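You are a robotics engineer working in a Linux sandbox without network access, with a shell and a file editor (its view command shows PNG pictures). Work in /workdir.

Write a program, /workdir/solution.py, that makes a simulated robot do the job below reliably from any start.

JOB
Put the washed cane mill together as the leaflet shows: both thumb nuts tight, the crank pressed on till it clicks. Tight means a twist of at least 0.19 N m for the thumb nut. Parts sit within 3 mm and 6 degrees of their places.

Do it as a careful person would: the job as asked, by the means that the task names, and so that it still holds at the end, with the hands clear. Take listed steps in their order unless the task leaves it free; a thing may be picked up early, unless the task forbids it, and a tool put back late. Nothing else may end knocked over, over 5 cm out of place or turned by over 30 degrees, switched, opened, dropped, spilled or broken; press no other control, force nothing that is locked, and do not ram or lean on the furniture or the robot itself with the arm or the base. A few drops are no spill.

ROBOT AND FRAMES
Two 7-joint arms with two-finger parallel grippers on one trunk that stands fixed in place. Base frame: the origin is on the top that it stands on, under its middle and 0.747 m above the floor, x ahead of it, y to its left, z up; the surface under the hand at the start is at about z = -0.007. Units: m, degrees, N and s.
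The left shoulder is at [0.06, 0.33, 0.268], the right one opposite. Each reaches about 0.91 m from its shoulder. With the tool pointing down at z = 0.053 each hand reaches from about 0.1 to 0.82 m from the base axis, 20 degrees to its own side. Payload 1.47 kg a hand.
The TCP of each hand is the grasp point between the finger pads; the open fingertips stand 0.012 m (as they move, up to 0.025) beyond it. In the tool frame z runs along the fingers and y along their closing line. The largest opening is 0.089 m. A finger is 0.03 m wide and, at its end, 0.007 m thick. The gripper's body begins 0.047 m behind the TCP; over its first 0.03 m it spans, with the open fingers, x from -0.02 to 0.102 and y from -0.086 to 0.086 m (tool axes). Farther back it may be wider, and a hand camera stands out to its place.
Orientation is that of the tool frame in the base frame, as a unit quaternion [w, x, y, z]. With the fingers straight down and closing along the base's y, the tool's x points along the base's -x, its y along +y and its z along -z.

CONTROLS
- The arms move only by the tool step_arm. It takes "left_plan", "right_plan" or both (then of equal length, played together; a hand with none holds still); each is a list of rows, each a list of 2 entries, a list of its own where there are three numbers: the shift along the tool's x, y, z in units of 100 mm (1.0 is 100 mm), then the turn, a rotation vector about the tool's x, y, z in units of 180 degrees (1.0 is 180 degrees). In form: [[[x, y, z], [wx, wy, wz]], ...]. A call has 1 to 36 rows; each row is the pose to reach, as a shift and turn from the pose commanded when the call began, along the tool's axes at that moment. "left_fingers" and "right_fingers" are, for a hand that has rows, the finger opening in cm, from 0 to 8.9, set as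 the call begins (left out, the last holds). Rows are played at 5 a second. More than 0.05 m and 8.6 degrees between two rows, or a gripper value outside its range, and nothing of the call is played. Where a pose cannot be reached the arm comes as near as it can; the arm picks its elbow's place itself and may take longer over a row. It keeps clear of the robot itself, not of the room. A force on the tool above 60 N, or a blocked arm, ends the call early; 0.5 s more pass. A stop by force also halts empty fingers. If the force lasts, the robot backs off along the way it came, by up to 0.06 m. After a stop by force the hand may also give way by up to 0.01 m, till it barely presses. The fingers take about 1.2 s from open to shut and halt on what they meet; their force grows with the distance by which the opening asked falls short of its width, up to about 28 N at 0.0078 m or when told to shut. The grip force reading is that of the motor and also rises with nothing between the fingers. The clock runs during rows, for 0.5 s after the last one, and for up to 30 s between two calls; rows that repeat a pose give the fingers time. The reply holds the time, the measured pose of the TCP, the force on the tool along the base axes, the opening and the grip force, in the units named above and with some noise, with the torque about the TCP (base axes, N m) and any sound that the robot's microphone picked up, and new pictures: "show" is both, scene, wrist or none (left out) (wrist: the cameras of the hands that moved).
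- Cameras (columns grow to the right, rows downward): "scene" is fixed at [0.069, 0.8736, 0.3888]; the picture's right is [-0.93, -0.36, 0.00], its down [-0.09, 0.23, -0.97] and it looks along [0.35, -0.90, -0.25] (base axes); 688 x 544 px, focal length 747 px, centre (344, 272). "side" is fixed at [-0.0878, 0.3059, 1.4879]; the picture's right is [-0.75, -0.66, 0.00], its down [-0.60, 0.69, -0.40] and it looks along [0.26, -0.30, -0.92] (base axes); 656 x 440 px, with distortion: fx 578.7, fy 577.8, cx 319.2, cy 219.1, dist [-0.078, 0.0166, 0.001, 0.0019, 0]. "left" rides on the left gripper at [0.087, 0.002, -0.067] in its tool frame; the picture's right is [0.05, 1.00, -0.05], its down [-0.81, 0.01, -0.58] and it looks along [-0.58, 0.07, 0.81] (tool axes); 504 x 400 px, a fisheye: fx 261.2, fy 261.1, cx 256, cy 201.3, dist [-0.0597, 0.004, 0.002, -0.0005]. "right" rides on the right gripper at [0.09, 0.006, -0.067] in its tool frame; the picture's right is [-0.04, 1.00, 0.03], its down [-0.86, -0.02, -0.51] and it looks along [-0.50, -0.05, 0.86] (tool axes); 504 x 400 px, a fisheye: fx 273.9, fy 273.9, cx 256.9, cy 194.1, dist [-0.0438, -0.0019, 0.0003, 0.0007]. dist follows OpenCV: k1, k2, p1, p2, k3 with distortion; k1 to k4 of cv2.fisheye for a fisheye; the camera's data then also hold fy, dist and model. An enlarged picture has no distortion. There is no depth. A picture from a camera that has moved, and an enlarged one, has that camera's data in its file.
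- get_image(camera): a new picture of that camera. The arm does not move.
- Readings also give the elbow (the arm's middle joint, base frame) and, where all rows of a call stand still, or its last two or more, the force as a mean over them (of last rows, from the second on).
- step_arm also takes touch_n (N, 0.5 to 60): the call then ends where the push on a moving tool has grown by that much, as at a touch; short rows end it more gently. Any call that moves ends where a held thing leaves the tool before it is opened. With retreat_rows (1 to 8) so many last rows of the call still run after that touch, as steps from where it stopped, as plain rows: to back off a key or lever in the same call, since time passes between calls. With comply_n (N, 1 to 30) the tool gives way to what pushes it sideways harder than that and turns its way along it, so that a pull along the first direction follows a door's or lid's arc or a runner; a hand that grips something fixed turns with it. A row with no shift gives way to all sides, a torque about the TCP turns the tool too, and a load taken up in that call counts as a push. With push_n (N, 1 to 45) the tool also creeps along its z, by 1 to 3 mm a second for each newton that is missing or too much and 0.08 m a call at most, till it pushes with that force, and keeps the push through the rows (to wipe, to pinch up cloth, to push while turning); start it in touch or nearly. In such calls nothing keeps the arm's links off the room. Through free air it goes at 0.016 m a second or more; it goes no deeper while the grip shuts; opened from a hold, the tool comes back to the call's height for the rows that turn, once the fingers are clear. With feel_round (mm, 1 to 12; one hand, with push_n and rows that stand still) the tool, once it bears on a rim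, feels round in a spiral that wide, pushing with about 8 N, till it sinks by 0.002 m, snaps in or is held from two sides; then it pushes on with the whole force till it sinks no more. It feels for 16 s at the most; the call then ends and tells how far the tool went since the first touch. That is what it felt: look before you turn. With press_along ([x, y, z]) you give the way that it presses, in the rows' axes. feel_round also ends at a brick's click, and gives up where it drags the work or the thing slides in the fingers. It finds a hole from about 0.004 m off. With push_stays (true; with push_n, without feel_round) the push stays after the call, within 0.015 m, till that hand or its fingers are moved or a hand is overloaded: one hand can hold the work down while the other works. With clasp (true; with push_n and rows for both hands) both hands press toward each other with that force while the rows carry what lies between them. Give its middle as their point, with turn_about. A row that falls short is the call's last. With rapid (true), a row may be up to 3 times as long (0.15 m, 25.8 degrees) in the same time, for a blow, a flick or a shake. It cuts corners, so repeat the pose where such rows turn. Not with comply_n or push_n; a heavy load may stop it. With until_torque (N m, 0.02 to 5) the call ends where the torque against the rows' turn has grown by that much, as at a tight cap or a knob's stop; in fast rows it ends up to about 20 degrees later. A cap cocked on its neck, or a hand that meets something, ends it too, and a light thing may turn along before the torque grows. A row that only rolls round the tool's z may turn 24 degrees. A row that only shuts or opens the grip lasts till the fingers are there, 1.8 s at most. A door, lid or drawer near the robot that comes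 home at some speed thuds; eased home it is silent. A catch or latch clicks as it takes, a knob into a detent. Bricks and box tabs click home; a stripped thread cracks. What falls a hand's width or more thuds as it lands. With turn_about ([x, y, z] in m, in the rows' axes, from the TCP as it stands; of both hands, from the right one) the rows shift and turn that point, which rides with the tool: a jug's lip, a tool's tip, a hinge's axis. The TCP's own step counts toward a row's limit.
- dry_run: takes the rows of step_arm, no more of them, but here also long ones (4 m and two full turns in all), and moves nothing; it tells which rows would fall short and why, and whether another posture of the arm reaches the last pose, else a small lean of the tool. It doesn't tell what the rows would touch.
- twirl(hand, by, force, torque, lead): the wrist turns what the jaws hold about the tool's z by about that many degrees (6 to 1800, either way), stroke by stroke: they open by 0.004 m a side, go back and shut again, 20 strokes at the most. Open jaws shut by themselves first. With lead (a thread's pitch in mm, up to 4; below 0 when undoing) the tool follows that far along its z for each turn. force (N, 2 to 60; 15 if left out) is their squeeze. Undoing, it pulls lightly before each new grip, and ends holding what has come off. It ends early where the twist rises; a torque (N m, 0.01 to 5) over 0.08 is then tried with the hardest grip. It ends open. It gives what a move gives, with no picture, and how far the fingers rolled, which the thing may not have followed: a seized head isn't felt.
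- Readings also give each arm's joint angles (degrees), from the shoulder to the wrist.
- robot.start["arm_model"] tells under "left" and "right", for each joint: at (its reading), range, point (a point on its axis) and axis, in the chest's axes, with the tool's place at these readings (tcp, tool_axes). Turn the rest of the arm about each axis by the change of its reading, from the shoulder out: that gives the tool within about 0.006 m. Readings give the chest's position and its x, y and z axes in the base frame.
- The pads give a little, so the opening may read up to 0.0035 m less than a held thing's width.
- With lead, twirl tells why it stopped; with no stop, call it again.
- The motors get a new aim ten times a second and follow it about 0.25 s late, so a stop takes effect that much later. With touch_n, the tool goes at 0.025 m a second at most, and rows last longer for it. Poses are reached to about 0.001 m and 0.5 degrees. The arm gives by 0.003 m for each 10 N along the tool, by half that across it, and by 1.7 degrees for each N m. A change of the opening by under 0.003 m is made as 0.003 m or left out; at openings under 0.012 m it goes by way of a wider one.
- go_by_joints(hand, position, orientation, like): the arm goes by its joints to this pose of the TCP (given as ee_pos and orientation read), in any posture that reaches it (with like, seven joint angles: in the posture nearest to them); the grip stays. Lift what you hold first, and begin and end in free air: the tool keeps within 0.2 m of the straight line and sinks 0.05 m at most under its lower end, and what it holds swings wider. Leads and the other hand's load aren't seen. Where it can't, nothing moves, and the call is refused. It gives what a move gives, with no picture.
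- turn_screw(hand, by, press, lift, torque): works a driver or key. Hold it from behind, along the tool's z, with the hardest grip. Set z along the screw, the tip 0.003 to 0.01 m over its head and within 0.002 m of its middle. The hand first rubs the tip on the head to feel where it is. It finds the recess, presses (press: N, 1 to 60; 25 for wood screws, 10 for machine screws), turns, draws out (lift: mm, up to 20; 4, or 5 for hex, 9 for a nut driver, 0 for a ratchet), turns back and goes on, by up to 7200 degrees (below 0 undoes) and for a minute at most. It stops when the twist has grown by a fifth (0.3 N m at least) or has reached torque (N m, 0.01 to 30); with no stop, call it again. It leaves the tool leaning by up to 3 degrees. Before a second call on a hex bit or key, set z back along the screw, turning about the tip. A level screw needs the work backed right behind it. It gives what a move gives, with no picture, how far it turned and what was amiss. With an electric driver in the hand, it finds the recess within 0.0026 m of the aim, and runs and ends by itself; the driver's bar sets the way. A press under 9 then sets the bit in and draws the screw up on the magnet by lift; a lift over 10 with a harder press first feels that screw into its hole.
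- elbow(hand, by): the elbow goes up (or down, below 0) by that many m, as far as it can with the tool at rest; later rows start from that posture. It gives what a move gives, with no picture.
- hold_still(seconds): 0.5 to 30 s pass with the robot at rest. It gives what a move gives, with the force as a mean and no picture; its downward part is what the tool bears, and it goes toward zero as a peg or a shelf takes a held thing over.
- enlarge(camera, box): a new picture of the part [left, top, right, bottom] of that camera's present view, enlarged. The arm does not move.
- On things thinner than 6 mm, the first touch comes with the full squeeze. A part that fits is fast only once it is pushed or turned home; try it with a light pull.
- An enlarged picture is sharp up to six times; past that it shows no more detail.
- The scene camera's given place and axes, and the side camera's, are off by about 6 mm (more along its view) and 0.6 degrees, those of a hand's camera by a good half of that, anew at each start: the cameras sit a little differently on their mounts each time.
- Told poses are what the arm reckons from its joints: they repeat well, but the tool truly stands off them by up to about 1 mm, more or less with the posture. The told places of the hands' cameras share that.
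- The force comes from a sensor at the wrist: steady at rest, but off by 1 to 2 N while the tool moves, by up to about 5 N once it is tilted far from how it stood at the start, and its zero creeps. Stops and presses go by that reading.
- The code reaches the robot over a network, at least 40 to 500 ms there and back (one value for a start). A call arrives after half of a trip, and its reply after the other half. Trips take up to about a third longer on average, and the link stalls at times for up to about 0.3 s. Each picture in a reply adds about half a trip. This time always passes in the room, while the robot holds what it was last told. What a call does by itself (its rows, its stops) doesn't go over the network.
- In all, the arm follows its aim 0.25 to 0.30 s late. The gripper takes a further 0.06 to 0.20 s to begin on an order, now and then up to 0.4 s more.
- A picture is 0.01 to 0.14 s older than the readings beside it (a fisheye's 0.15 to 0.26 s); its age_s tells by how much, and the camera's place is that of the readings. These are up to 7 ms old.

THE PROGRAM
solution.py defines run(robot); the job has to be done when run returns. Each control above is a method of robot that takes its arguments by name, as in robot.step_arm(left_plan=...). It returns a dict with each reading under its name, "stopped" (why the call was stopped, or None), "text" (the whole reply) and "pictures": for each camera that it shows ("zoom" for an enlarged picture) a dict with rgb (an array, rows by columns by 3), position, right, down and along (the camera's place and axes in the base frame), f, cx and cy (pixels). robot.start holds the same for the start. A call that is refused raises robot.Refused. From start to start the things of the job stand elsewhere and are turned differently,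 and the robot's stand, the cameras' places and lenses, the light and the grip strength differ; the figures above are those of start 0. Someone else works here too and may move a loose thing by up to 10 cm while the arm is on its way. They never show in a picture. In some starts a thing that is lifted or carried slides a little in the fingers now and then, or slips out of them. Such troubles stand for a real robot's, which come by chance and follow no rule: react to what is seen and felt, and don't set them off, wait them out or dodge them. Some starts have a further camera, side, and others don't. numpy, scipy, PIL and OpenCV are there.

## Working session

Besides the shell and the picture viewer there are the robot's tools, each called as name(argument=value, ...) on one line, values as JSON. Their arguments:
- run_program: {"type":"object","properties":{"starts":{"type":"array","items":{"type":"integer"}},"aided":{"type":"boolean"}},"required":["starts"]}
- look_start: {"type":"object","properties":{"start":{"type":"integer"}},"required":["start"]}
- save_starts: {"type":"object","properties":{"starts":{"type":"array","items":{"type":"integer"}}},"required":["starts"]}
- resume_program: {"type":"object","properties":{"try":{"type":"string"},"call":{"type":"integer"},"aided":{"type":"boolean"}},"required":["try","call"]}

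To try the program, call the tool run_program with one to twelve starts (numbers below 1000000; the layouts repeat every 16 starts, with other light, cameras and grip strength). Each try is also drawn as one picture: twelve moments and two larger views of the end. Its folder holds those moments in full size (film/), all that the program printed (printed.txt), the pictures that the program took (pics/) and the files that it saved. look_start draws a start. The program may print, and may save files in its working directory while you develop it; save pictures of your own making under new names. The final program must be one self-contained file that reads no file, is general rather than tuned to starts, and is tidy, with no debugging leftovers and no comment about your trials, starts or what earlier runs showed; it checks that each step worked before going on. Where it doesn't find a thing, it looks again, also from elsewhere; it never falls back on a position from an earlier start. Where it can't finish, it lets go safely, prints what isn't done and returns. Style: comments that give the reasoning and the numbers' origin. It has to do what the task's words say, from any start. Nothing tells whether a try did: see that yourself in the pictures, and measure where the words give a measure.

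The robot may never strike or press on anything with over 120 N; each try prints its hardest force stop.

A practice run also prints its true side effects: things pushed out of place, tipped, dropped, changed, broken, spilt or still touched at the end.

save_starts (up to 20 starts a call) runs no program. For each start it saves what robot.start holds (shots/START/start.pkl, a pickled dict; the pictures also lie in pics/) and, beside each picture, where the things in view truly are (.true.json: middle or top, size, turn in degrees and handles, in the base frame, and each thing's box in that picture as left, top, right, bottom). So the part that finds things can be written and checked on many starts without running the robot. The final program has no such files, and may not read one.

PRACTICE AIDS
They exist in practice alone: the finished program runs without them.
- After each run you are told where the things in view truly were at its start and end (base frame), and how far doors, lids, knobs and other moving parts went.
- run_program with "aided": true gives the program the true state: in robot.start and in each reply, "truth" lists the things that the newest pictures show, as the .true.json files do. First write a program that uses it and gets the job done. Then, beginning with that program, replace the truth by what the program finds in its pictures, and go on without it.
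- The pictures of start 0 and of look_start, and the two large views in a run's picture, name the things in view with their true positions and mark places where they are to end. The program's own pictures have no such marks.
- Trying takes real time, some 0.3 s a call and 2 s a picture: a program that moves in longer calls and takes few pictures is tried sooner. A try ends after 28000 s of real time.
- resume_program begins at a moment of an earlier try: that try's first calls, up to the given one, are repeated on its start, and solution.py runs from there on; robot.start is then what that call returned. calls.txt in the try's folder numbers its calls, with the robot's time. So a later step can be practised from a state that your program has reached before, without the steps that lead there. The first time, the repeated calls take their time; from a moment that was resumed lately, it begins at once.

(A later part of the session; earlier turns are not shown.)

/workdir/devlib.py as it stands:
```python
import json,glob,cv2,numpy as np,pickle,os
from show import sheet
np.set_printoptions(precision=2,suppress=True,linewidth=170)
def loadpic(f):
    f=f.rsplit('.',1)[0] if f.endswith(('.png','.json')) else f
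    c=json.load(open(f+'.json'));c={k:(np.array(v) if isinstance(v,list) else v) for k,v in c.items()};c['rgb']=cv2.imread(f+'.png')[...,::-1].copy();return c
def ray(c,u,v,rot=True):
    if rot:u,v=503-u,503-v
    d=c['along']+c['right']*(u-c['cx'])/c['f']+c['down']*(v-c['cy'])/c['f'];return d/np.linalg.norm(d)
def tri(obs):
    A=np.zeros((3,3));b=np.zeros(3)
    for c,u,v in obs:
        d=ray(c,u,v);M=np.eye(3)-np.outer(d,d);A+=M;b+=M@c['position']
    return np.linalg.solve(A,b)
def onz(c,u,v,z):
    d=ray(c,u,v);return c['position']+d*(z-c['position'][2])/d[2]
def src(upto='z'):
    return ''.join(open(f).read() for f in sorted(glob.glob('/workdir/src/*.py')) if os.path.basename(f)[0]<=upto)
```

```bash
cd /workdir; for d in runs/029_* runs/033_* runs/035_*; do n=$(grep -n "== carry crank.*final" $d/log.txt | head -1 | cut -d: -f1); [ -n "$n" ] && { echo "$d: $(sed -n "${n}p" $d/log.txt | sed 's/.*| crank//' | cut -c1-80)"; sed -n "$n,\$p" $d/log.txt | grep " hold " | head -3 | sed 's/.*hold/     /' | tr '\n' ' '; echo; }; done | cut -c1-220
```

```text
runs/029_start0:  [420.25 400.2   18.99] left cost 4.74 w 24.5 lean 4.64 0.01 final
      0.95 111 [-1.16 -0.46 -2.56] [ 0.56  2.38 -0.38]       0.85 105 [ 0.12  0.14 -0.86] [-0.04  0.86  0.17]       0.85 106 [ 0.61 -0.04 -0.17] [ 0.07 -0.12  0.06] 
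runs/029_start1:  [140.59 -39.78  24.21] left cost 4.92 w 24.5 lean 4.54 0.01 final
      0.61 129 [ 0.78  0.57 -1.15] [-1.12  0.82  0.42]       0.7 128 [ 1.11 -0.04 -2.38] [0.01 1.6  0.24]       0.52 128 [ 0.68  0.19 -1.08] [-0.12  0.77 -0.23] 
runs/029_start10:  [400.09 540.32  16.75] left cost 4.77 w 24.5 lean 4.66 0.02 final
      0.96 123 [-0.71  0.18 -2.21] [-0.47  1.77  0.59]       0.86 112 [-0.43 -0.15 -0.78] [0.01 1.23 0.13]       0.87 113 [-0.23  0.34 -0.44] [-0.31  0.58 -0.41] 
runs/029_start2:  [140.15  -0.62  23.59] right cost 4.8 w 24.5 lean 4.74 0.05 final
      0.47 206 [-1.31 -0.48  0.22] [ 0.5  -0.19 -0.06]       0.47 206 [ 0.19 -0.25 -0.22] [-0.1   0.1  -0.07]       0.44 206 [-0.09 -0.18 -0.  ] [-0.27 -0.06 -0.07] 
runs/029_start3:  [500.68  39.89  22.32] left cost 4.75 w 24.5 lean 4.69 0.1 final
      0.8 159 [-0.59  0.1  -1.91] [-0.58  1.44 -0.38]       0.8 160 [-0.26 -0.12 -0.74] [ 0.12  1.18 -0.  ]       0.74 160 [ 0.   -0.07  0.39] [ 0.12 -0.17  0.02] 
runs/029_start4:  [200.31 679.94  18.65] left cost 4.84 w 24.5 lean 4.68 0.04 final
      0.75 114 [-2.33 -0.14 -0.62] [ 0.55  2.32 -0.82]       0.71 124 [ 0.56 -0.15 -1.89] [0.12 1.29 0.16]       0.76 121 [ 0.69  0.16 -0.87] [0.15 0.11 0.18] 
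runs/029_start7:  [500.93  79.7   24.  ] left cost 4.8 w 24.5 lean 4.41 0.01 final
      0.64 114 [-2.54  0.11 -1.12] [-0.12  1.99  0.39]       0.81 109 [ 0.79  0.   -1.3 ] [-0.12  1.3   0.13]       0.82 110 [ 1.01  0.3  -1.03] [-0.25  0.22 -0.33] 
runs/029_start8:  [500.31 480.34  24.72] left cost 4.74 w 24.5 lean 4.39 0.03 final
      0.87 165 [-1.78  0.22 -2.13] [0.11 2.15 0.44]       0.85 164 [-0.76  0.16 -1.08] [ 0.07  1.48 -0.23]       0.87 163 [-0.27  0.08 -1.17] [ 0.29  0.45 -0.1 ] 
runs/033_start0:  [160.45  -0.13  19.89] left cost 4.81 w 24.5 lean 4.82 0.03 final
      0.9 101 [ 1.54 -0.26 -2.15] [ 0.28  1.   -0.83]       0.95 103 [ 0.94 -0.17 -1.07] [0.08 0.24 0.1 ]       0.92 100 [ 0.74 -0.11 -0.61] [ 0.1  -0.02  0.06] 
runs/033_start12:  [528.63 479.97  26.09] left cost 4.75 w 24.5 lean 4.21 0.03 final
      0.84 113 [-1.76 -0.37 -1.78] [ 0.53  2.53 -0.17]       0.87 120 [ 0.56  0.27 -1.74] [-0.03  1.2   0.13]       0.79 118 [-0.12  0.13 -0.26] [-0.11  0.14 -0.17] 
runs/033_start13:  [140.03 640.43  23.58] left cost 4.86 w 24.5 lean 4.49 0.05 final
      0.63 128 [-0.66 -0.49  0.77] [ 0.49 -0.29 -0.63]       0.65 126 [ 0.32 -0.44 -1.  ] [ 1.08  0.66 -0.16]       0.75 125 [ 0.9  -0.15 -1.56] [-0.29  0.97  0.28] 
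runs/033_start5:  [460.74 479.96  18.34] left cost 4.74 w 24.5 lean 4.44 0.03 final
      0.75 128 [-1.11  0.13 -2.03] [-0.65  2.01  0.41]       0.67 132 [-0.49  0.06 -1.39] [-0.09  1.33  0.21]       0.67 134 [-0.25 -0.18 -0.76] [-0.04  0.52 -0.24] 
runs/033_start6:  [441.07  19.46  25.07] left cost 4.78 w 24.5 lean 4.57 0.04 final
      0.56 143 [ 0.7   0.04 -1.6 ] [-0.83  1.14  0.  ]       0.7 143 [ 0.31 -0.32 -0.86] [0.1  0.92 0.41]       0.6 140 [ 0.36  0.07 -1.05] [-0.03  0.81  0.04] 
runs/033_start9:  [140.75  -0.53  25.9 ] right cost 4.82 w 24.5 lean 4.29 0.04 final
      0.68 171 [-4.47  0.3  11.41] [ 0.06 12.53 -1.15]       0.6 174 [-1.02 -0.07  0.66] [-0.25 -0.18 -0.18]       0.53 180 [-0.4  -0.06  0.24] [ 0.19  0.1  -0.01] 
runs/035_start101:  [460.34 479.99  18.07] left cost 4.75 w 24.5 lean 4.51 0.02 final
      0.67 160 [-0.56  1.15 41.99] [ -1.67 -45.12   0.74]       0.76 245 [-8.25  0.07 11.08] [  0.77 -13.47   0.58]       0.53 220 [0.11 0.1  0.17] [-0.08 -0.48 -0.19] 
runs/035_start104:  [500.62 480.18  24.47] left cost 4.72 w 24.5 lean 4.82 0.03 final
      0.81 122 [-0.43 -0.17 -2.02] [-0.32  1.58  0.45]       0.78 122 [-0.38 -0.03 -1.21] [0.03 1.52 0.21]       0.83 119 [-0.07 -0.02 -0.99] [-0.36  0.76 -0.49] 
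runs/035_start14:  [460.33 500.09  27.22] left cost 4.74 w 24.5 lean 4.63 0.08 final
      0.91 100 [-1.25  0.27 -1.03] [-0.7   2.06  1.02]       0.81 103 [-0.36  0.15 -1.21] [-0.19  1.54 -0.21]       0.8 100 [ 1.32 -0.17 -1.24] [ 0.04 -0.18 -0.11] 
runs/035_start15:  [560.44   0.05  20.52] left cost 4.84 w 24.5 lean 4.56 0.03 final
      0.87 111 [-2.14 -0.15 -1.32] [ 0.36  1.78 -0.8 ]       0.65 123 [ 0.24  0.21 -1.46] [0.15 1.53 0.46]       0.72 123 [ 0.91  0.02 -1.43] [0.19 0.47 0.13] 
runs/035_start18:  [139.99  -0.56  23.59] left cost 4.84 w 24.5 lean 4.58 0.03 final
      0.63 105 [-0.05  0.16  0.56] [-0.07 -1.04 -0.3 ]       0.86 102 [ 1.34 -0.32 -2.47] [ 0.73  1.64 -0.34]       0.91 104 [ 1.37  0.12 -1.88] [-0.04  0.65  0.05] 
runs/035_start19:  [500.51  39.89  22.56] left cost 4.77 w 24.5 lean 4.71 0.03 final
      0.79 131 [ 0.24  0.1  -1.11] [-0.55  0.85  0.47]       0.9 134 [ 0.1   0.1  -0.07] [0.11 0.3  0.23]       0.85 133 [ 0.21 -0.04 -0.75] [0.02 0.53 0.12] 
runs/035_start30:  [460.44 500.27  27.26] left cost 4.74 w 24.5 lean 4.46 0.05 final
      0.51 222 [ 0.74  0.06 38.91] [ -0.03 -43.21  -0.72]       0.17 203 [  4.27  -0.45 -25.78] [ 0.84 29.03  0.08]       0.11 189 [  2.32  -0.08 -37.02] [ 0.55 40.39  0.12] 
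```

```bash
cd /workdir; cat rp.py | head -30; python3 rp.py 035_start14 843 858 x | cut -c1-210
```

```text
# rp.py RUN from to : compact replies
import sys,re
d,a,b=sys.argv[1],int(sys.argv[2]),int(sys.argv[3])
for l in open(f'runs/{d}/replies.txt'):
    n,side=l.split()[:2]
    if a<=int(n)<=b:
        head,rest=l.strip().split(' -> ',1);o='right_' if side=='left' else 'left_'
        f=[x.replace(side+'_','') for x in rest.split(' | ') if not x.startswith((o,'chest')) and not any(k in x for k in('_orientation','_elbow','_joint angles' if len(sys.argv)<5 else '@@'))]
        print(re.sub(r"'press_along': \[.*?\]",'',head),'|'.join(f).replace('gripper_',''))
843 left step_arm {} t: 1607.9|ee_pos: [0.4083, 0.5004, 0.0943]|ft_force: [0.7, -0.5, -1.2]|torque: [0.07, 0.13, 0.0]|width: 0.0313|force: 0.0|joint angles: [-23.7, 0.1, -2.0, 140.5, -1.1, 43.6, -25.2]|left joi
845 left step_arm {} t: 1609.0|ee_pos: [0.409, 0.5011, 0.0857]|ft_force: [0.7, -0.6, -1.3]|torque: [0.1, 0.13, 0.01]|width: 0.0313|force: 0.0|joint angles: [-23.4, 0.2, -1.7, 142.5, -4.1, 39.7, -21.5]|left join
846 left step_arm {'touch_n': 6} t: 1612.7|ee_pos: [0.4088, 0.5007, 0.0292]|ft_force: [0.7, -0.5, -1.1]|torque: [0.07, 0.12, 0.0]|width: 0.0313|force: 0.1|joint angles: [-23.2, 9.1, -2.0, 143.9, -4.7, 29.5, -20
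847 left step_arm {'left_fingers': 0.0} t: 1614.3|ee_pos: [0.4088, 0.5007, 0.0293]|ft_force: [0.8, -0.6, -0.7]|mean force: [0.66, -0.42, -0.88]|torque: [0.08, 0.09, 0.0]|width: 0.0251|force: 27.9|joint angles: 
848 left step_arm {} t: 1618.7|ee_pos: [0.4088, 0.5008, 0.2359]|ft_force: [0.5, -0.6, -1.9]|torque: [0.08, 0.13, 0.0]|width: 0.0251|force: 27.9|joint angles: [-22.3, -13.8, -2.2, 129.6, -3.4, 66.7, -22.6]|left 
850 left go_by_joints {} t: 1621.3|ee_pos: [0.345, -0.0522, 0.2538]|ft_force: [0.7, -0.2, -1.9]|torque: [0.08, 0.11, 0.01]|width: 0.0251|force: 28.3|joint angles: [38.1, 1.8, 16.2, 110.4, -2.3, 69.5, -26.7]|hea
851 left hold_still {'seconds': 0.5} t: 1622.3|ee_pos: [0.3454, -0.0518, 0.2535]|ft_force: [0.8, -0.2, -1.8]|mean force: [0.68, -0.29, -1.86]|torque: [0.08, 0.14, 0.01]|width: 0.0251|force: 28.2|joint angles: [
853 left step_arm {} t: 1623.5|ee_pos: [0.3457, -0.0518, 0.2535]|ft_force: [0.7, -0.6, -2.0]|torque: [0.14, 0.13, 0.01]|width: 0.0251|force: 28.3|joint angles: [38.3, 2.6, 16.4, 109.3, -3.5, 70.8, -26.2]|left j
854 left step_arm {} t: 1624.9|ee_pos: [0.3455, -0.0528, 0.2191]|ft_force: [0.6, -0.4, -1.9]|torque: [0.1, 0.11, 0.01]|width: 0.0251|force: 27.6|joint angles: [38.3, 4.2, 16.6, 113.2, -4.1, 65.4, -25.5]|left jo
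857 left step_arm {} t: 1626.2|ee_pos: [0.3458, -0.0513, 0.2139]|ft_force: [0.5, -0.4, -2.0]|torque: [0.11, 0.09, 0.01]|width: 0.0251|force: 27.9|joint angles: [38.2, 4.2, 16.5, 114.1, -4.1, 64.5, -25.6]|left j
858 left step_arm {'touch_n': 6} t: 1630.7|ee_pos: [0.3454, -0.0495, 0.1967]|ft_force: [0.0, 2.2, -0.1]|torque: [0.07, 0.11, 0.02]|width: 0.0248|force: 28.2|joint angles: [38.1, 4.8, 16.5, 116.3, -4.5, 61.7, -2
```

```bash
cd /workdir; cat src/h_plan.py
```

```text
# ----------------------------------------------------------------------------
# Choosing grasps. Costs have no unit: 1 is a slight drawback, such as a tool
# that leans by 45 degrees.
# ----------------------------------------------------------------------------

GAP = 0.003         # the open fingers pass this far off each side: three times what the cameras err by
HOP = 4.0           # the cost of setting a part down and taking it up anew
STEEPEST = 62       # leaning further, the wrist comes down on the table
RISES = np.array([0, 4, 9, 16, 25, 37, 52, 70, 92, 118, 150]) * MM


def spins(count):
    return np.array([turn(Z, 360 * i / count) for i in range(count)])


class Grasp:
    """The tool's pose in the part's frame. Turned round a part's own axis, it counts as the same grasp."""

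    def __init__(self, grip, T, width, cost=0.0, final=True):
        self.grip, self.T, self.width, self.cost, self.final = grip, T, width, cost, final and grip.serves_to_fit(T)
        self.hand = hand_balls(round(width / MM), round(GAP / MM))


def turning_spots(kind, part, frame, width):
    """Offsets and depths at which a hand with these axes just clears the table in two of the part's rests.
    Parts that are lower than the pads are wide can be turned over only so."""
    hand, hull = hand_balls(round(width / MM), round(GAP / MM)), apply(invert(frame), part.world(part.shape.hull))
    ups = [up for rest in kind.rests + kind.falls for up in (rest @ spins(1 if kind.turns == 1 else 2) @ frame)[:, 2, :3]
           if angle(up, -Z) < STEEPEST and abs(up[1]) < 0.5]
    for pair in map(np.array, itertools.combinations(np.unique(np.round(ups, 4), axis=0), 2)):
        if abs(np.linalg.det(pair[:, ::2])) > 0.5:
            heights = (pair @ hull.T).min(1) - (pair @ hand[:, :3].T - hand[:, 3]).min(1)
            for margins in itertools.product((0.0002, 0.001), repeat=2):
                yield (np.linalg.solve(pair[:, ::2], heights + margins) + (0, fingertip(width))) / MM


@functools.cache
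def grasps_for(kind, size):
    """Every way of laying the pads on a grip's patch: from all round its closing line, off centre, deep and shallow."""
    part, found = Body(kind.shape, np.eye(4), size), []
    for grip in kind.grips:
        width, centre = grip.width * size * MM, part.world(grip.corners.mean(0))
        patch = part.world(list(itertools.product(*(np.unique(np.linspace(a, b, 12)) for a, b in grip.corners.T))))
        hand = hand_balls(round(width / MM), 1)
        for degrees, flip in itertools.product(range(0, 360, 15), (0, 180) if kind.turns == 1 else (0,)):
            frame = shift(centre) @ turn(grip.closing, degrees) @ swing(Y, grip.closing) @ turn(Z, flip)
            q = apply(invert(frame), patch) / MM
            end = q[:, 2].max()
            depths = [depth for depth in (-2.5, 0, 2, 4.5, 8) if depth < end - 3] + [end - 1.5, end + 4]
            for firm, spots in ((True, itertools.product((0, -5.5, 5.5, -11, 11), depths)), (False, turning_spots(kind, part, frame, width))):
                for offset, depth in spots:
                    borne = q[(np.abs(q[:, 0] - offset) < 14) & (q[:, 2] < depth)]
                    T = frame @ shift((offset * MM, 0, depth * MM - fingertip(width)))
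                    holds = len(borne) > len(q) / 4 if firm else len(borne) > 1 and borne[:, 2].min() < depth - 1.5
                    if holds and np.all(part.distance(apply(T, hand[:, :3])) > hand[:, 3] - 0.0003):
                        # A long line of contact keeps the part from pivoting, and a deep one from shooting out.
                        shallow = max(8 - (depth - borne[:, 2].min()), 0)
                        cost = grip.cost + abs(offset) / 12 + 8 / norm(np.ptp(borne, axis=0)) + shallow / 3 + depth / 200
                        found.append(Grasp(grip, T, width, cost, final=firm))
    return found


class Stop:
    """A pose that the part has on its way. Of the poses that look the same, any will do."""

    def __init__(self, T, turns, final=False):
        self.T, self.poses, self.final = T, T @ spins(turns), final


# The cost of a whole route, and its first leg: the arm takes the part with its tool at `tool` and brings it to `stop`.
Carry = collections.namedtuple("Carry", "cost planner arm grasp tool stop", defaults=[None] * 5)


def cheapest(carries):
    return min(carries, key=lambda carry: carry.cost, default=Carry(np.inf))


class Planner:
    """Finds the cheapest way for one part. Hands always come down and go up plumb, however the tool leans."""

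    def __init__(self, crew, part, *ignored):
        self.scene, self.arms, self.part = crew.scene, crew.arms, part
        self.bodies = self.scene.bodies(part, *ignored)
        self.tippy = [other for other in self.scene.loose() if other in self.bodies and other.tippy]
        # Teeth are brought into step later, by a slight turn of the wrist.
        self.turns = part.kind.turns if part.kind.turns in (1, 2) else 24

    def lift(self, T):
        return max(self.scene.ceiling - Part(self.part.kind, T, self.part.size).bottom, 0.06)

    def rough_costs(self, arm, stop, tools, hand):
        """What can be told at a glance: the lean, whether the arm is about long enough, and the table."""
        lean, flange = angle(tools[..., :3, 2], -Z), tools[..., :3, 3] - WRIST_BACK * tools[..., :3, 2] - arm.shoulder
        within = (lean < STEEPEST) & (norm(flange + self.lift(stop.T) * Z) < 0.71) & (norm(flange[..., :2]) > 0.15)
        above = (tools[..., 2, :3] @ np.swapaxes(hand[..., :3], -1, -2) - hand[..., None, :, 3]).min(-1) + tools[..., 2, 3] > self.scene.level
        above &= tools[..., 2, :] @ arm.mount[:, 3] > self.scene.level + 0.015
        return np.where(within & above & (np.abs(tools[..., 2, 1]) < 0.5), (lean / (20 if stop.final else 45)) ** 2, np.inf)

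    def costs(self, arm, stop, grasp, slack=0.0):
        """The cost of this grasp at each of the stop's poses; endless where it can't be had. Slack lessens the clearances."""
        tools, lift, placed = stop.poses @ grasp.T, self.lift(stop.T), Body(self.part.shape, stop.T, self.part.size)
        hand = grasp.hand - (0, 0, 0, slack)
        costs = self.rough_costs(arm, stop, tools, hand)
        for rises, bodies in ((RISES[:1], self.bodies), (RISES[:7], [placed]), (RISES[RISES < lift], self.bodies)):
            live = np.isfinite(costs)
            if not live.any():
                return costs
            swept = apply(tools[live], hand[:, :3]) + rises[:, None, None, None] * Z
            room = self.scene.room(swept, hand[:, 3], bodies, enough=0.008)
            costs[live] += np.where(room.min(0) < 0, np.inf, 0)
        costs[live] += 2 * (1 - room.mean(0) / 0.008)
        # What stands tall on a small foot falls at the least touch.
        costs[live] += 5 * (1 - self.scene.room(swept, hand[:, 3], self.tippy, enough=0.012, table=False).min(0) / 0.012)
        ends = np.array([tools[live], shift(lift * Z) @ tools[live]])
        joints, easy, _ = arm.posture(ends)
        middles, radii = arm.balls(ends, grasp.width, GAP)
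        elbow_room = arm.elbow_room(middles, radii).min(0)
        camera_room = self.scene.room(middles[..., len(hand):, :], radii[len(hand):], self.bodies).min(0)
        # The robot itself refuses to come too close to its body, so a pose near that limit is at least worth a try.
        free = easy.all(0) & (np.minimum(elbow_room + 0.007, camera_room) > -1.5 * slack)
        costs[live] += np.where(free, 2 * (1 - camera_room / 0.01) + np.interp(elbow_room, (-0.007, 0, 0.03), (6, 1, 0)), np.inf)
        costs[live] += ((joints[0] / [300, 1e3, 1e3, 1e3, 100, 1e3, 250]) ** 2).sum(-1)
        costs[live] += np.maximum(np.abs(joints[0, :, 3::3]) - (172, 150), 0).sum(-1) / 7      # near the joints' ends
        # What went wrong once is likely to again.
        for T in arm.shunned:
            costs[live] += 3 * np.maximum(1 - norm(((ends[1] - T) @ arm.mount)[:, :3, 3]) / 0.12, 0)
        # The camera should have a free line to the part.
        sight = np.linspace((tools[live] @ arm.mount)[:, :3, 3], placed.middle, 9, axis=1)[:, :-2]
        costs[live] += np.minimum(-self.scene.room(sight, 0.01, self.bodies, enough=0) / 0.01, 1)
        return costs

    def has_headroom(self, stop):
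        """Whether the part itself passes the loose ones. Neighbours often touch, so it may graze them."""
        skin = Body(self.part.shape, stop.T, self.part.size).world(self.part.shape.skin)
        loose = [body for body in self.bodies if body in self.scene.parts and not body.fitted]
        return self.scene.room(skin + np.arange(0.006, 0.15, 0.006)[:, None, None] * Z, 0.0, loose).min() > -0.0012

    def resting_stops(self, rests=None, above=0.0):
        """Ways to lay the part on the bare table, or just above it: at the freest spot in easy reach of each arm, and of both."""
        scene, part = self.scene, self.part
        spots = np.array([(x, y, scene.level + 0.004) for x in np.arange(0.1, 0.66, 0.02) for y in np.arange(-0.7, 0.7, 0.02)])
        spots = spots[[scene.on_table(spot, border=100) for spot in spots]]
        room = np.min([body.distance(spots, within=0.2) for body in scene.bodies()], axis=0) - part.radius
        stretch = np.array([np.abs(norm((spots - arm.shoulder)[:, :2]) - 0.4) for arm in self.arms])
        chosen = {np.argmax(np.where(room > 0.005, np.minimum(room, 0.09) - 2 * off ** 2, -9)) for off in (*stretch, stretch.max(0))}
        stops = []
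        for spot, rest in itertools.product(spots[list(chosen)], rests or part.kind.rests):
            for heading in range(0, 1 if rest[2, 2] > 0.999 and self.turns > 2 else 360, 45):
                lying = Body(part.shape, turn(Z, heading) @ rest, part.size)
                foot = np.r_[lying.middle[:2], lying.world(part.shape.hull)[:, 2].min()]
                stops.append(Stop(shift(np.r_[spot[:2], scene.level + above] - foot) @ lying.T, self.turns))
        return stops

    def shoves(self):
        """Ways to slide the part 70 mm with the backs of the shut fingers. The further from tall things it ends, the better."""
        scene, part, hand = self.scene, self.part, hand_balls(0, round(GAP / MM))
        skin = part.world(part.shape.skin)
        height = part.bottom + min(np.ptp(skin[:, 2]) / 3, 0.007)       # low on the part, but just over the boards
        for heading in spins(24):
            across, way = heading[:3, :2].T
            moves = np.array([shift(length * way) for length in np.linspace(0, 0.07, 7)])
            stops, end = [Stop(move @ part.T, 1) for move in moves[::2]], apply(moves[-1], part.middle)
            if not scene.on_table(end, border=50) or scene.room(apply(moves[1:], skin), 0.0, self.bodies, table=False).min() < -0.001:
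                continue
            openness = min(body.distance(end[None] + 0.1 * Z, within=0.1)[0] for body in self.bodies)
            behind = part.middle - (dot(part.middle - skin, way).max() + 0.018) * way
            for lean, flip, offset, arm in itertools.product(range(-45, 46, 15), spins(2), (0, -0.006, 0.006, -0.012, 0.012), self.arms):
                tool = heading @ turn(Y, lean) @ flip @ DOWN
                low = apply(tool, hand[:, :3]) - hand[:, 3:] * Z
                foot = np.r_[low[low[:, 2] < low[:, 2].min() + 0.01, :2].mean(0), low[:, 2].min()]
                tool = shift(np.r_[behind[:2], height] + offset * across - foot) @ tool
                grasp = Grasp(part.kind.grips[0], invert(part.T) @ tool, 0)
                cost = np.mean([self.costs(arm, stop, grasp) for stop in stops]) + (abs(offset) - openness) / 0.01
                if np.isfinite(cost):
                    yield Carry(cost, self, arm, grasp, tool, stops[-1])

    def route(self, ends, between=()):
        """The first carry of the cheapest chain that leads to one of the ends.

        All grasps begin with their rough costs; only those on the route that looks best are examined, till it holds."""
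        start = Stop(shift(max(self.scene.level - self.part.bottom, 0) * Z) @ self.part.T, self.turns)
        grasps, stops = grasps_for(self.part.kind, self.part.size), [start, *between, *ends]
        poses, own = np.array([grasp.T for grasp in grasps]), np.array([grasp.cost + HOP for grasp in grasps])
        hands, final = np.array([grasp.hand for grasp in grasps]), np.array([grasp.final for grasp in grasps])
        table = np.full((len(stops), len(self.arms), len(grasps)), np.inf)
        for row, stop in zip(table, stops):
            if self.has_headroom(stop):
                tools = stop.poses @ poses[:, None]
                row[:] = [np.where(final | (not stop.final), self.rough_costs(arm, stop, tools, hands).min(1), np.inf) for arm in self.arms]
        carries, examined = np.array([(table + row + own).min((1, 2)) for row in table]), {}
        while len(examined) < 4000:
            total, before = dijkstra(carries, indices=0, return_predecessors=True)
            way = [len(stops) - len(ends) + np.argmin(total[-len(ends):])]
            if np.isinf(total[way[0]]):
                break
            while way[0]:
                way.insert(0, before[way[0]])
            used = [(s, *np.unravel_index(np.argmin(table[a] + table[b] + own), table.shape[1:]))
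                    for a, b in itertools.pairwise(way) for s in (a, b)]
            self.used, self.examined, self.stops = used, examined, stops  #D
            if all(key in examined for key in used):
                _, a, g = used[0]
                return Carry(total[way[-1]], self, self.arms[a], grasps[g], examined[used[0]] @ grasps[g].T, stops[way[1]])
            for s, a, g in set(used) - set(examined):
                costs = self.costs(self.arms[a], stops[s], grasps[g])
                table[s, a, g], examined[s, a, g] = costs.min(), stops[s].poses[costs.argmin()]
                carries[s] = carries[:, s] = (table + table[s] + own).min((1, 2))
        return Carry(np.inf)
```

```bash
cd /workdir; cat src/f_arm.py
```

```text
# ----------------------------------------------------------------------------
# An arm with its hand and camera
# ----------------------------------------------------------------------------

# From arm_model: shoulder to elbow, elbow to wrist, the two offsets from there to the TCP,
# and the angles by which the roll joints' axes lie off the two links.
UPPER_ARM, FOREARM, WRIST_OUT, WRIST_BACK = 0.2977, 0.3512, 0.076, 0.247
UPPER_SKEW, FORE_SKEW = 10.2, 12.75
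UPPER_LINK = Shape([rod(85, -80, 340)], step=20)
# The camera's housing is a cube of 28 mm behind its lens: here as balls (x, y, z, radius).
CAMERA = np.array(list(itertools.product((-7, 7), (-8, 8), (-23, -11), [10]))) * MM
WIDEST = 0.089
GIVE = 0.0003       # metres that the arm gives for each newton
DOWN = np.diag([1.0, -1, -1, 1])    # fingers down, camera toward +x


class Trouble(Exception):
    """A step did not go as planned; the caller looks again and plans anew."""


class Refusal(Trouble):
    """A move could not be begun: the robot stands as before."""


class Stuck(Exception):
    """Going on would take force."""


class Lost(Trouble):
    """A part is no longer where it was thought to be."""

    def __init__(self, part, how):
        super().__init__(f"the {part.kind.name} {how}")
        self.part = part


def fingertip(width):
    """How far the tips stand beyond the TCP: they ride on 55 mm links, from 12 mm when open to 25 mm."""
    return np.sqrt(0.055 ** 2 - (width / 2 - 0.009) ** 2) - 0.030


def camera_pose(picture):
    u, _, vt = np.linalg.svd(np.array([picture["right"], picture["down"], picture["along"]]).T)
    return pose(u @ vt, picture["position"])


@functools.cache
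def finger_shape(width_mm):
    tip = fingertip(width_mm * MM) / MM
    return Shape([box((-17, 17), (width_mm / 2 - 1.5, width_mm / 2 + 9), (tip - 43, tip + 1)),
                  box((-10, 10), (width_mm / 2, width_mm / 2 + 17), (tip - 75, tip - 4))], step=10)


@functools.cache
def hand_balls(width_mm, gap_mm):
    """The hand as balls (x, y, z, radius; tool frame, m), open by a gap on each side of a part that wide.
    The radii hold the clearance wanted: 0.7 mm at the pads, 3 mm elsewhere."""
    tip, y = fingertip(width_mm * MM) / MM, width_mm / 2 + gap_mm
    half = [(x, y + 3, tip - back, 3.7) for back in (3, 10, 18, 27, 37) for x in (-12.5, -6, 0, 6, 12.5)]
    half += [(x, y + 3, tip - 1.2, 2.4) for x in (-14.7, 14.7)]
    half += [(x, y + 8, tip - back, 7) for back in (13, 23, 33, 44) for x in (-3, 3)]
    half += [(0, y + 12, tip - 48, 12), (0, y + 26, tip - 61, 12), (0, y + 39, tip - 73, 14), (0, 50, -72, 14)]
    half += [(x, across, -59, 15) for x in (-12, 12) for across in (10, 24, 38)]
    half += [(x, across, -52, 10) for x in (-19, 19) for across in (30, 45)]
    half += [(0, 24, -78, 30), (0, 18, -105, 36), (0, 13, -135, 41), (-45, 7, -93, 16), (-45, 7, -110, 16)]
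    balls = [(x, side * y, z, r) for x, y, z, r in half for side in (-1, 1)]
    balls += [(0, 0, -175, 45), (0, 0, -210, 45), (0, 0, -247, 52), (48, 0, -114, 12), (66, 0, -102, 12)]
    return np.array(balls) * MM


class Arm:
    def __init__(self, robot, side):
        self.robot, self.side = robot, side
        self.model, self.chest = robot.start["arm_model"][side], np.array(robot.start["chest position"])
        self.shoulder = self.chest + self.model["point"][0]
        # The left arm's roll joints count the other way round.
        self.signs = np.array([1] * 7 if side == "right" else [-1, 1, -1, 1, -1, 1, -1])
        self.lens = robot.start["pictures"][side]
        self.read(robot.start)
        self.aim, self.mount = self.T, invert(self.T) @ camera_pose(self.lens)
        self.correction = np.eye(4)     # from the camera's told pose to its true one
        self.gains = np.ones(3)         # take the colour cast out of this camera's pictures
        self.parked = False
        self.shunned = []               # poses that the robot would not go to, or from which a grasp failed
        self.held = self.hold = None    # the part in the fingers, and its pose in the tool frame
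        self.grasp = None
        self.sounds = ""

    def read(self, reply):
        w, x, y, z = reply[self.side + "_orientation"]
        self.T = pose(Rotation.from_quat([x, y, z, w]).as_matrix(), reply[self.side + "_ee_pos"])
        self.width = reply[self.side + "_gripper_width"]
        self.force, self.torque = np.array(reply[self.side + "_ft_force"]), np.array(reply[self.side + "_torque"])
        self.joints = self.signs * reply[self.side + "_joint angles"]
        return reply

    def call(self, control, aim=None, **arguments):
        """Rows count from the commanded pose, which isn't told: it is kept track of as `aim`."""
        try:
            reply = self.read(getattr(self.robot, control)(**arguments))
        except self.robot.Refused as refusal:
            raise Refusal(f"{control} was refused: {refusal}") from None
        self.aim = self.T if aim is None or reply["stopped"] else aim
        self.sounds += " ".join(line for line in reply["text"].splitlines() if line.startswith("heard"))
        if self.held:
            self.held.T = self.T @ self.hold
            if "left the tool" in (reply["stopped"] or "") or self.width < 0.4 * self.grasp.width:
                part, self.held = self.held, None
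                raise Lost(part, "slipped out of the fingers")
        return reply

    def posture(self, T):
        """Joint angles for tool poses with the elbow straight up, whether they are in easy reach, and points along the forearm."""
        x, z = T[..., :3, 0], T[..., :3, 2]
        wrist = flange = T[..., :3, 3] - WRIST_BACK * z - self.shoulder
        for i in range(10):
            out, length = unit(wrist * [1, 1, 0]), np.clip(norm(wrist), 0.06, UPPER_ARM + FOREARM - 1e-4)
            rise = np.arcsin(unit(wrist)[..., 2])
            upper = rise + np.arccos((UPPER_ARM ** 2 + length ** 2 - FOREARM ** 2) / (2 * UPPER_ARM * length))
            fore = (rise - np.arccos((FOREARM ** 2 + length ** 2 - UPPER_ARM ** 2) / (2 * FOREARM * length))
                    - np.radians(FORE_SKEW))
            along, hinge = out * np.cos(fore)[..., None] + Z * np.sin(fore)[..., None], np.cross(out, Z)
            offset = unit(along - dot(along, z)[..., None] * z if i else np.cross(hinge, z))
            change = flange - WRIST_OUT * offset - wrist
            wrist = wrist + change * (0.6 if i else 1)
        bent = np.cross(z, offset)
        j2 = 90 - np.degrees(upper) - UPPER_SKEW
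        j5 = np.degrees(np.arctan2(dot(np.cross(hinge, bent), along), dot(hinge, bent)))
        j7 = np.degrees(np.arctan2(dot(np.cross(offset, x), z), dot(offset, x)))
        joints = np.stack([bearing(out), j2, 0 * j2, 90 - j2 - np.degrees(fore), j5, angle(along, z), j7], -1)
        # Keep off the stretched and the folded arm, the straight wrist, the own column and the joints' ends.
        easy = ((norm(wrist) < 0.635) & (norm(wrist[..., :2]) > 0.125) & (norm(change) < 0.003)
                & np.all((joints > [-115, -90, -1, 0, -125, 13, -174]) & (joints < [115, 100, 1, 178.5, 125, 150, 174]), axis=-1))
        elbow = UPPER_ARM * (out * np.cos(upper)[..., None] + Z * np.sin(upper)[..., None])
        return joints, easy, self.shoulder + np.array([wrist + share * (elbow - wrist) for share in (0, 0.2, 0.4, 0.6, 0.8, 1)])

    def tool_at(self, joints):
        T = pose(np.transpose(self.model["tool_axes"]), self.model["tcp"])
        for point, axis, degrees in reversed(list(zip(self.model["point"], self.model["axis"],
                                                      self.signs * joints - self.model["at"]))):
            T = turn(axis, degrees, np.array(point)) @ T
        return shift(self.chest) @ T

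    def balls(self, T, width, gap=0.0):
        """Middles and radii of the balls that stand for the hand, its camera and the forearm."""
        hand = np.vstack([hand_balls(round(width / MM), round(gap / MM)), np.c_[apply(self.mount, CAMERA[:, :3]), CAMERA[:, 3]]])
        forearm = np.moveaxis(self.posture(T)[2], 0, -2)
        return np.concatenate([apply(T, hand[:, :3]), forearm], axis=-2), np.r_[hand[:, 3], [0.055] * 6]

    def elbow_room(self, middles, radii):
        """The gap that such balls leave to this arm's upper link, to its column, and to the other arm, which waits upright.
        The distances are those at which dry_run begins to refuse."""
        hand, upper = middles[..., :-6, :] - self.shoulder, middles[..., -1:, :] - self.shoulder
        along = np.clip(dot(hand, upper) / UPPER_ARM ** 2, 0, 1)
        own = np.minimum(norm(hand - along[..., None] * upper) - 0.072, norm(hand[..., :2]) - 0.085) - radii[:-6]
        other = norm(middles[..., :2] - self.shoulder[:2] * [1, -1]) - radii - np.where(middles[..., 2] > 0.19, 0.13, 0.085)
        return np.minimum(own.min(-1), other.min(-1))

    def held_out(self, azimuth, radius):
        return shift(self.shoulder) @ turn(Z, azimuth) @ shift((radius, 0, 0.11)) @ DOWN

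    def swing_to(self, T):
        """By the joints, which also puts the elbow back up: under rows alone it drifts sideways."""
        x, y, z, w = Rotation.from_matrix(T[:3, :3]).as_quat().tolist()
        reply = self.call("go_by_joints", T, hand=self.side, position=T[:3, 3].tolist(), orientation=[w, x, y, z],
                          like=(self.signs * self.posture(T)[0]).tolist())
        if reply["stopped"]:
            raise Trouble(reply["stopped"])

    def play(self, poses, fingers=None, **options):
        if fingers is not None:
            options[self.side + "_fingers"] = float(np.clip(fingers, 0, WIDEST) * 100)
        for i in range(0, len(poses), 36):
            steps = invert(self.aim) @ np.array(poses[i:i + 36])
            rows = np.stack([steps[:, :3, 3] * 10, turn_vector(steps) / 180], axis=1)
            reply = self.call("step_arm", self.aim @ steps[-1], **{self.side + "_plan": rows.tolist()}, **options)
            if reply["stopped"]:
                break
        return reply

    def move(self, T, **options):
        """A straight move that must get through. At 12 mm a row, a blow would end below 120 N:
        60 N at the stop, and 50 N more for the 15 mm that the arm runs on."""
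        if stopped := self.play(line(self.aim, T, 0.012) + [T], **options)["stopped"]:
            raise Trouble(stopped)
        log('home', (self.T[:3, 3] - T[:3, 3]) / MM, turn_vector(self.T @ invert(T)))  #D
        if norm(self.T[:3, 3] - T[:3, 3]) > 0.005:
            self.aim = self.T
            raise Trouble("the arm fell short of its aim")
        # The arm ends some 0.4 mm off, mostly by chance, so only a share of that is put down to sag.
        self.aim = blend(T, self.T, 0.25)

    def rise(self, height):
        self.move(shift(height * Z) @ self.aim)

    def feel_down(self, T, force, step=0.001):
        """Lines up over T and creeps down to it; tells whether something pushed back on the way."""
        start = shift((self.aim - T)[2, 3] * Z) @ T
        if not np.allclose(start, self.aim, atol=[0.01, 0.01, 0.01, 0.0003]):
            self.play(line(self.aim, start, 0.002))
        stopped = self.play(line(self.aim, T, step), touch_n=force)["stopped"]
        if stopped:
            self.aim = shift((self.T - T)[2, 3] * Z) @ T
        return bool(stopped)

    def press(self, force, unloaded, T=None):
        """Pushes plumb down, while it turns to T if that is given, and lets off again till the force reads as unloaded.
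        The push leaves the aim up to 0.8 mm deeper for each newton; with no load, the aim is where the tool is."""
        rows = [self.aim] * 10 if T is None else line(self.aim, T, 0.002, 4) + [T]
        self.play(rows, push_n=force, press_along=(-self.aim[2, :3]).tolist())
        log('pressed', force, self.T[:3, 3] / MM, self.force - unloaded, self.torque)  #D
        for _ in range(12):
            if norm(load := self.force - unloaded) > 2.5:
                self.play([shift(GIVE * load) @ self.aim] * 2)
        self.aim = pose(self.aim[:3, :3], self.T[:3, 3])

    def settle(self, fingers=None):
        """Stands still till the pictures, which lag by a quarter of a second, have caught up."""
        if fingers is not None and abs(fingers - self.width) > 0.003:
            return self.play([self.aim] * 2, fingers)
        return self.call("hold_still", self.aim, seconds=0.5)

    def look(self, points):
        """An enlarged picture that takes in these points."""
        q = apply(invert(self.T @ self.mount @ self.correction), np.asarray(points))
        off_axis = np.arctan2(norm(q[:, :2]), q[:, 2])
        bent = off_axis * np.polyval([*self.lens["dist"][::-1], 1], off_axis ** 2)
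        uv = unit(q[:, :2]) * bent[:, None] * [self.lens["f"], self.lens["fy"]] + [self.lens["cx"], self.lens["cy"]]
        limit = np.array(self.lens["rgb"].shape[1::-1])
        # No use in enlarging over six times; a box that is too wide can't be undistorted.
        half = np.clip(np.ptp(uv, axis=0).max() / 2, limit[0] / 12, 170)
        middle = np.clip((uv.min(0) + uv.max(0)) / 2, half, limit - half)
        box = [int(v) for v in (*(middle - half), *(middle + half))]
        picture = self.robot.enlarge(camera=self.side, box=box)["pictures"]["zoom"]
        # The camera's pose is told with more digits than the tool's; the mount's place improves with each reading.
        told = camera_pose(picture)
        T = told @ invert(self.mount)
        self.mount = shift(0.1 * (T[:3, 3] - self.T[:3, 3]) @ T[:3, :3]) @ self.mount
        self.T = told @ invert(self.mount)
        return View(picture, told @ self.correction, self.screens(self.T, self.width), self.gains)

    def close_up(self, body):
        return self.look(ball(body.middle, 1.15 * body.radius + 0.004))

    def faces(self, points):
        camera = self.T @ self.mount
        return angle(points - camera[:3, 3], camera[:3, 2]) < 42

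    def screens(self, T, width):
        """What the arm itself puts in its camera's way: the fingers and the upper link."""
        link = shift(self.shoulder) @ swing(Z, self.posture(T)[2][-1] - self.shoulder)
        return [Body(UPPER_LINK, link), *(Body(finger_shape(round(width / MM)), T @ turn(Z, a)) for a in (0, 180))]


def ball(middle, radius):
    return middle + radius * np.vstack([np.eye(3), -np.eye(3)])


def line(A, B, step, degrees=8):
    """Rows from A to B (without A), at most a step and so many degrees apart."""
    n = int(max(norm(B[:3, 3] - A[:3, 3]) / step, norm(turn_vector(B @ invert(A))) / degrees)) + 1
    return [blend(A, B, (i + 1) / n) for i in range(n)]
```

```bash
cd /workdir; cat ds.py | head -60; grep -n "#D" src/a_geom.py src/g_scene.py src/i_crew.py | cut -c1-160 | head; cat build.sh; ls dev* 2>/dev/null
```

```text
# dev: load a run's views. from ds import *  (execs all of src)
from devlib import *
import sys,time
exec(src())
def log(*a): pass
NAMES={'flanged bush':BUSH,'long-axle roller':LONG_ROLLER,'short-axle roller':SHORT_ROLLER,'feed plate':FEED_PLATE,'tasting cup':CUP,'juice strainer':STRAINER,'juice chute':CHUTE,'mill top plate':TOP_PLATE,'thumb nut':NUT}
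def records(f):
    out=[]
    with open(f,'rb') as h:
        while True:
            try: out.append(pickle.load(h))
            except EOFError: return out
def mkview(d,r,C=None,gains=None):
    rgb=cv2.imread(sorted(glob.glob(d+'/pics/*_zoom.png'),key=lambda f:int(os.path.basename(f).split('_')[0]))[r['n']-1])[...,::-1].copy()
    v=View(dict(rgb=rgb,f=r['f'],cx=r['cx'],cy=r['cy']),r['C'] if C is None else C,ARMS[r['side']].screens(r['T'],r['w']),r['gains'] if gains is None else gains);v.n=r['n'];v.r=r;return v
def truth(n):
    T={}
    for f in glob.glob(f'shots/{n}/pics/*.true.json'):
        for t in json.load(open(f))['things']:
            if t['name'] in NAMES:T[t['name'],tuple(t['centre'])]=t
    return list(T.values())
class Rob:
    def __init__(s,n): s.start=pickle.load(open(f'shots/{n}/start.pkl','rb'))
ARMS={s:Arm(Rob(0),s) for s in('left','right')}
SURVEYS={0:'runs/013_start0',**{n:f'runs/016_start{n}' for n in(1,2,3,4,5,7,8,9,27,12,13,14)}}
def survey(n):
    d=SURVEYS[n];c=pickle.load(open(d+'/cal.pkl','rb'));sc=Scene();sc.mill=Part(MILL,c['M'],c['size'])
    return sc,[mkview(d,r) for r in records(d+'/views.pkl') if r['n'] in c['survey']]
def overlay(v,bodies,others=(),col=(255,0,255),im=None):
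    im=v.rgb.copy() if im is None else im
    for b in bodies:
        p,_=v.edges_of(b,[o for o in others if o is not b])
        for u in v.project(b.world(p)): im[int(round(u[1])),int(round(u[0]))]=col
    return im
def cropv(v,middle,r,bodies=(),others=(),S=300):
    u=v.project(np.array(middle));s=S/2/(r*v.pixels_per_metre(np.array(middle)))
    im=cv2.warpAffine(v.rgb,np.array([[s,0,S/2-s*u[0]],[0,s,S/2-s*u[1]]]),(S,S),flags=cv2.INTER_CUBIC)
    for b,c in zip(bodies,[(255,0,255),(0,255,255),(255,255,255)]*9):
        for w in (v.project(b.world(v.edges_of(b,[o for o in others if o is not b])[0]))-u)*s+S/2: cv2.circle(im,(int(w[0]+.5),int(w[1]+.5)),1 if S>=400 else 0,c,-1)
    return im
def loadck(d,call=None,parts=True):
    cks=sorted(int(os.path.basename(f)[2:-4]) for f in glob.glob(d+'/ck*.pkl'))
    c=cks[0] if call is None else max(k for k in cks if k<=call)
    ck=pickle.load(open(f'{d}/ck{c}.pkl','rb'));sc=Scene();sc.mill=Part(MILL,ck['M'],ck['size']);K={k.name:k for k in KINDS}
    sc.stand = ck.get('stand') or [(x, 202 + y, z) for x in (119, 551) for y, z in LEAFLET_SECTION]; sc.furniture.append(Shape([Convex(sc.stand)], step=10))
    if parts:
        for k,T,fitted,like in ck['parts']:
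            p=Part(K[k],T,ck['size']);p.fitted,p.likeness=fitted,like;sc.parts.append(p)
    sc.ck=ck;return sc
def views(d,a,b): return [mkview(d,r) for r in records(d+'/views.pkl') if a<=r['call']<=b]
def loadjob(d,call):
    n=int(d.split('start')[-1]);rob=Rob(0);rob.start.update(pickle.load(open(d+'/start.pkl','rb')))
    job=Job(rob);job.scene=sc=loadck(d,call);ck=sc.ck
    for s,i in zip(job.steps,ck['steps']): s.part=None if i is None else sc.parts[i]
    for a,x in zip(job.arms,ck['arms']): vars(a).update(x)
    return job,next((s for s in job.steps if not s.part),None)
src/g_scene.py:44:        log('leaflet', on_line.sum())  #D
src/g_scene.py:49:            log(ends, np.polyval(foot, ends))  #D
src/g_scene.py:51:            self.stand = corners  #D
src/g_scene.py:160:        self.found = found  #D
src/g_scene.py:165:                log('found', part.kind.name, part.likeness, part.middle / MM, 'tilt', angle(part.T[:3, 2], Z))  #D
src/i_crew.py:41:            if len(stops) > 1 or clearance(stops) < AMPLE: log('via', len(stops), clearance(stops) / MM)  #D
src/i_crew.py:91:                log('mill', y, mill.support, mill.seen, mill.T[:3, 3] / MM, bearing(mill.T[:3, 0]))  #D
src/i_crew.py:132:            log('calib', len(good))  #D
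src/i_crew.py:137:            log(solution.x.round(2), 'rms', np.std(solution.fun[:-15]) / 2, np.abs(solution.fun[:-15]).reshape(-1, 12).max(1) / 2)  #D
src/i_crew.py:170:                    log('review', part.kind.name, seen.likeness, 'was', part.likeness, (seen.middle - part.middle) / MM)  #D
#!/bin/bash
# build.sh dev ["python lines"]  |  build.sh final
cd /workdir
if [ "$1" = final ]; then cat src/*.py | grep -v '#D$' > solution.py
else (cat src/*.py devhooks.py; echo "$2"; cat devtail.py) > solution.py; fi
python3 -c "import solution" && wc -l solution.py
devhooks.py
devlib.py
devtail.py
```

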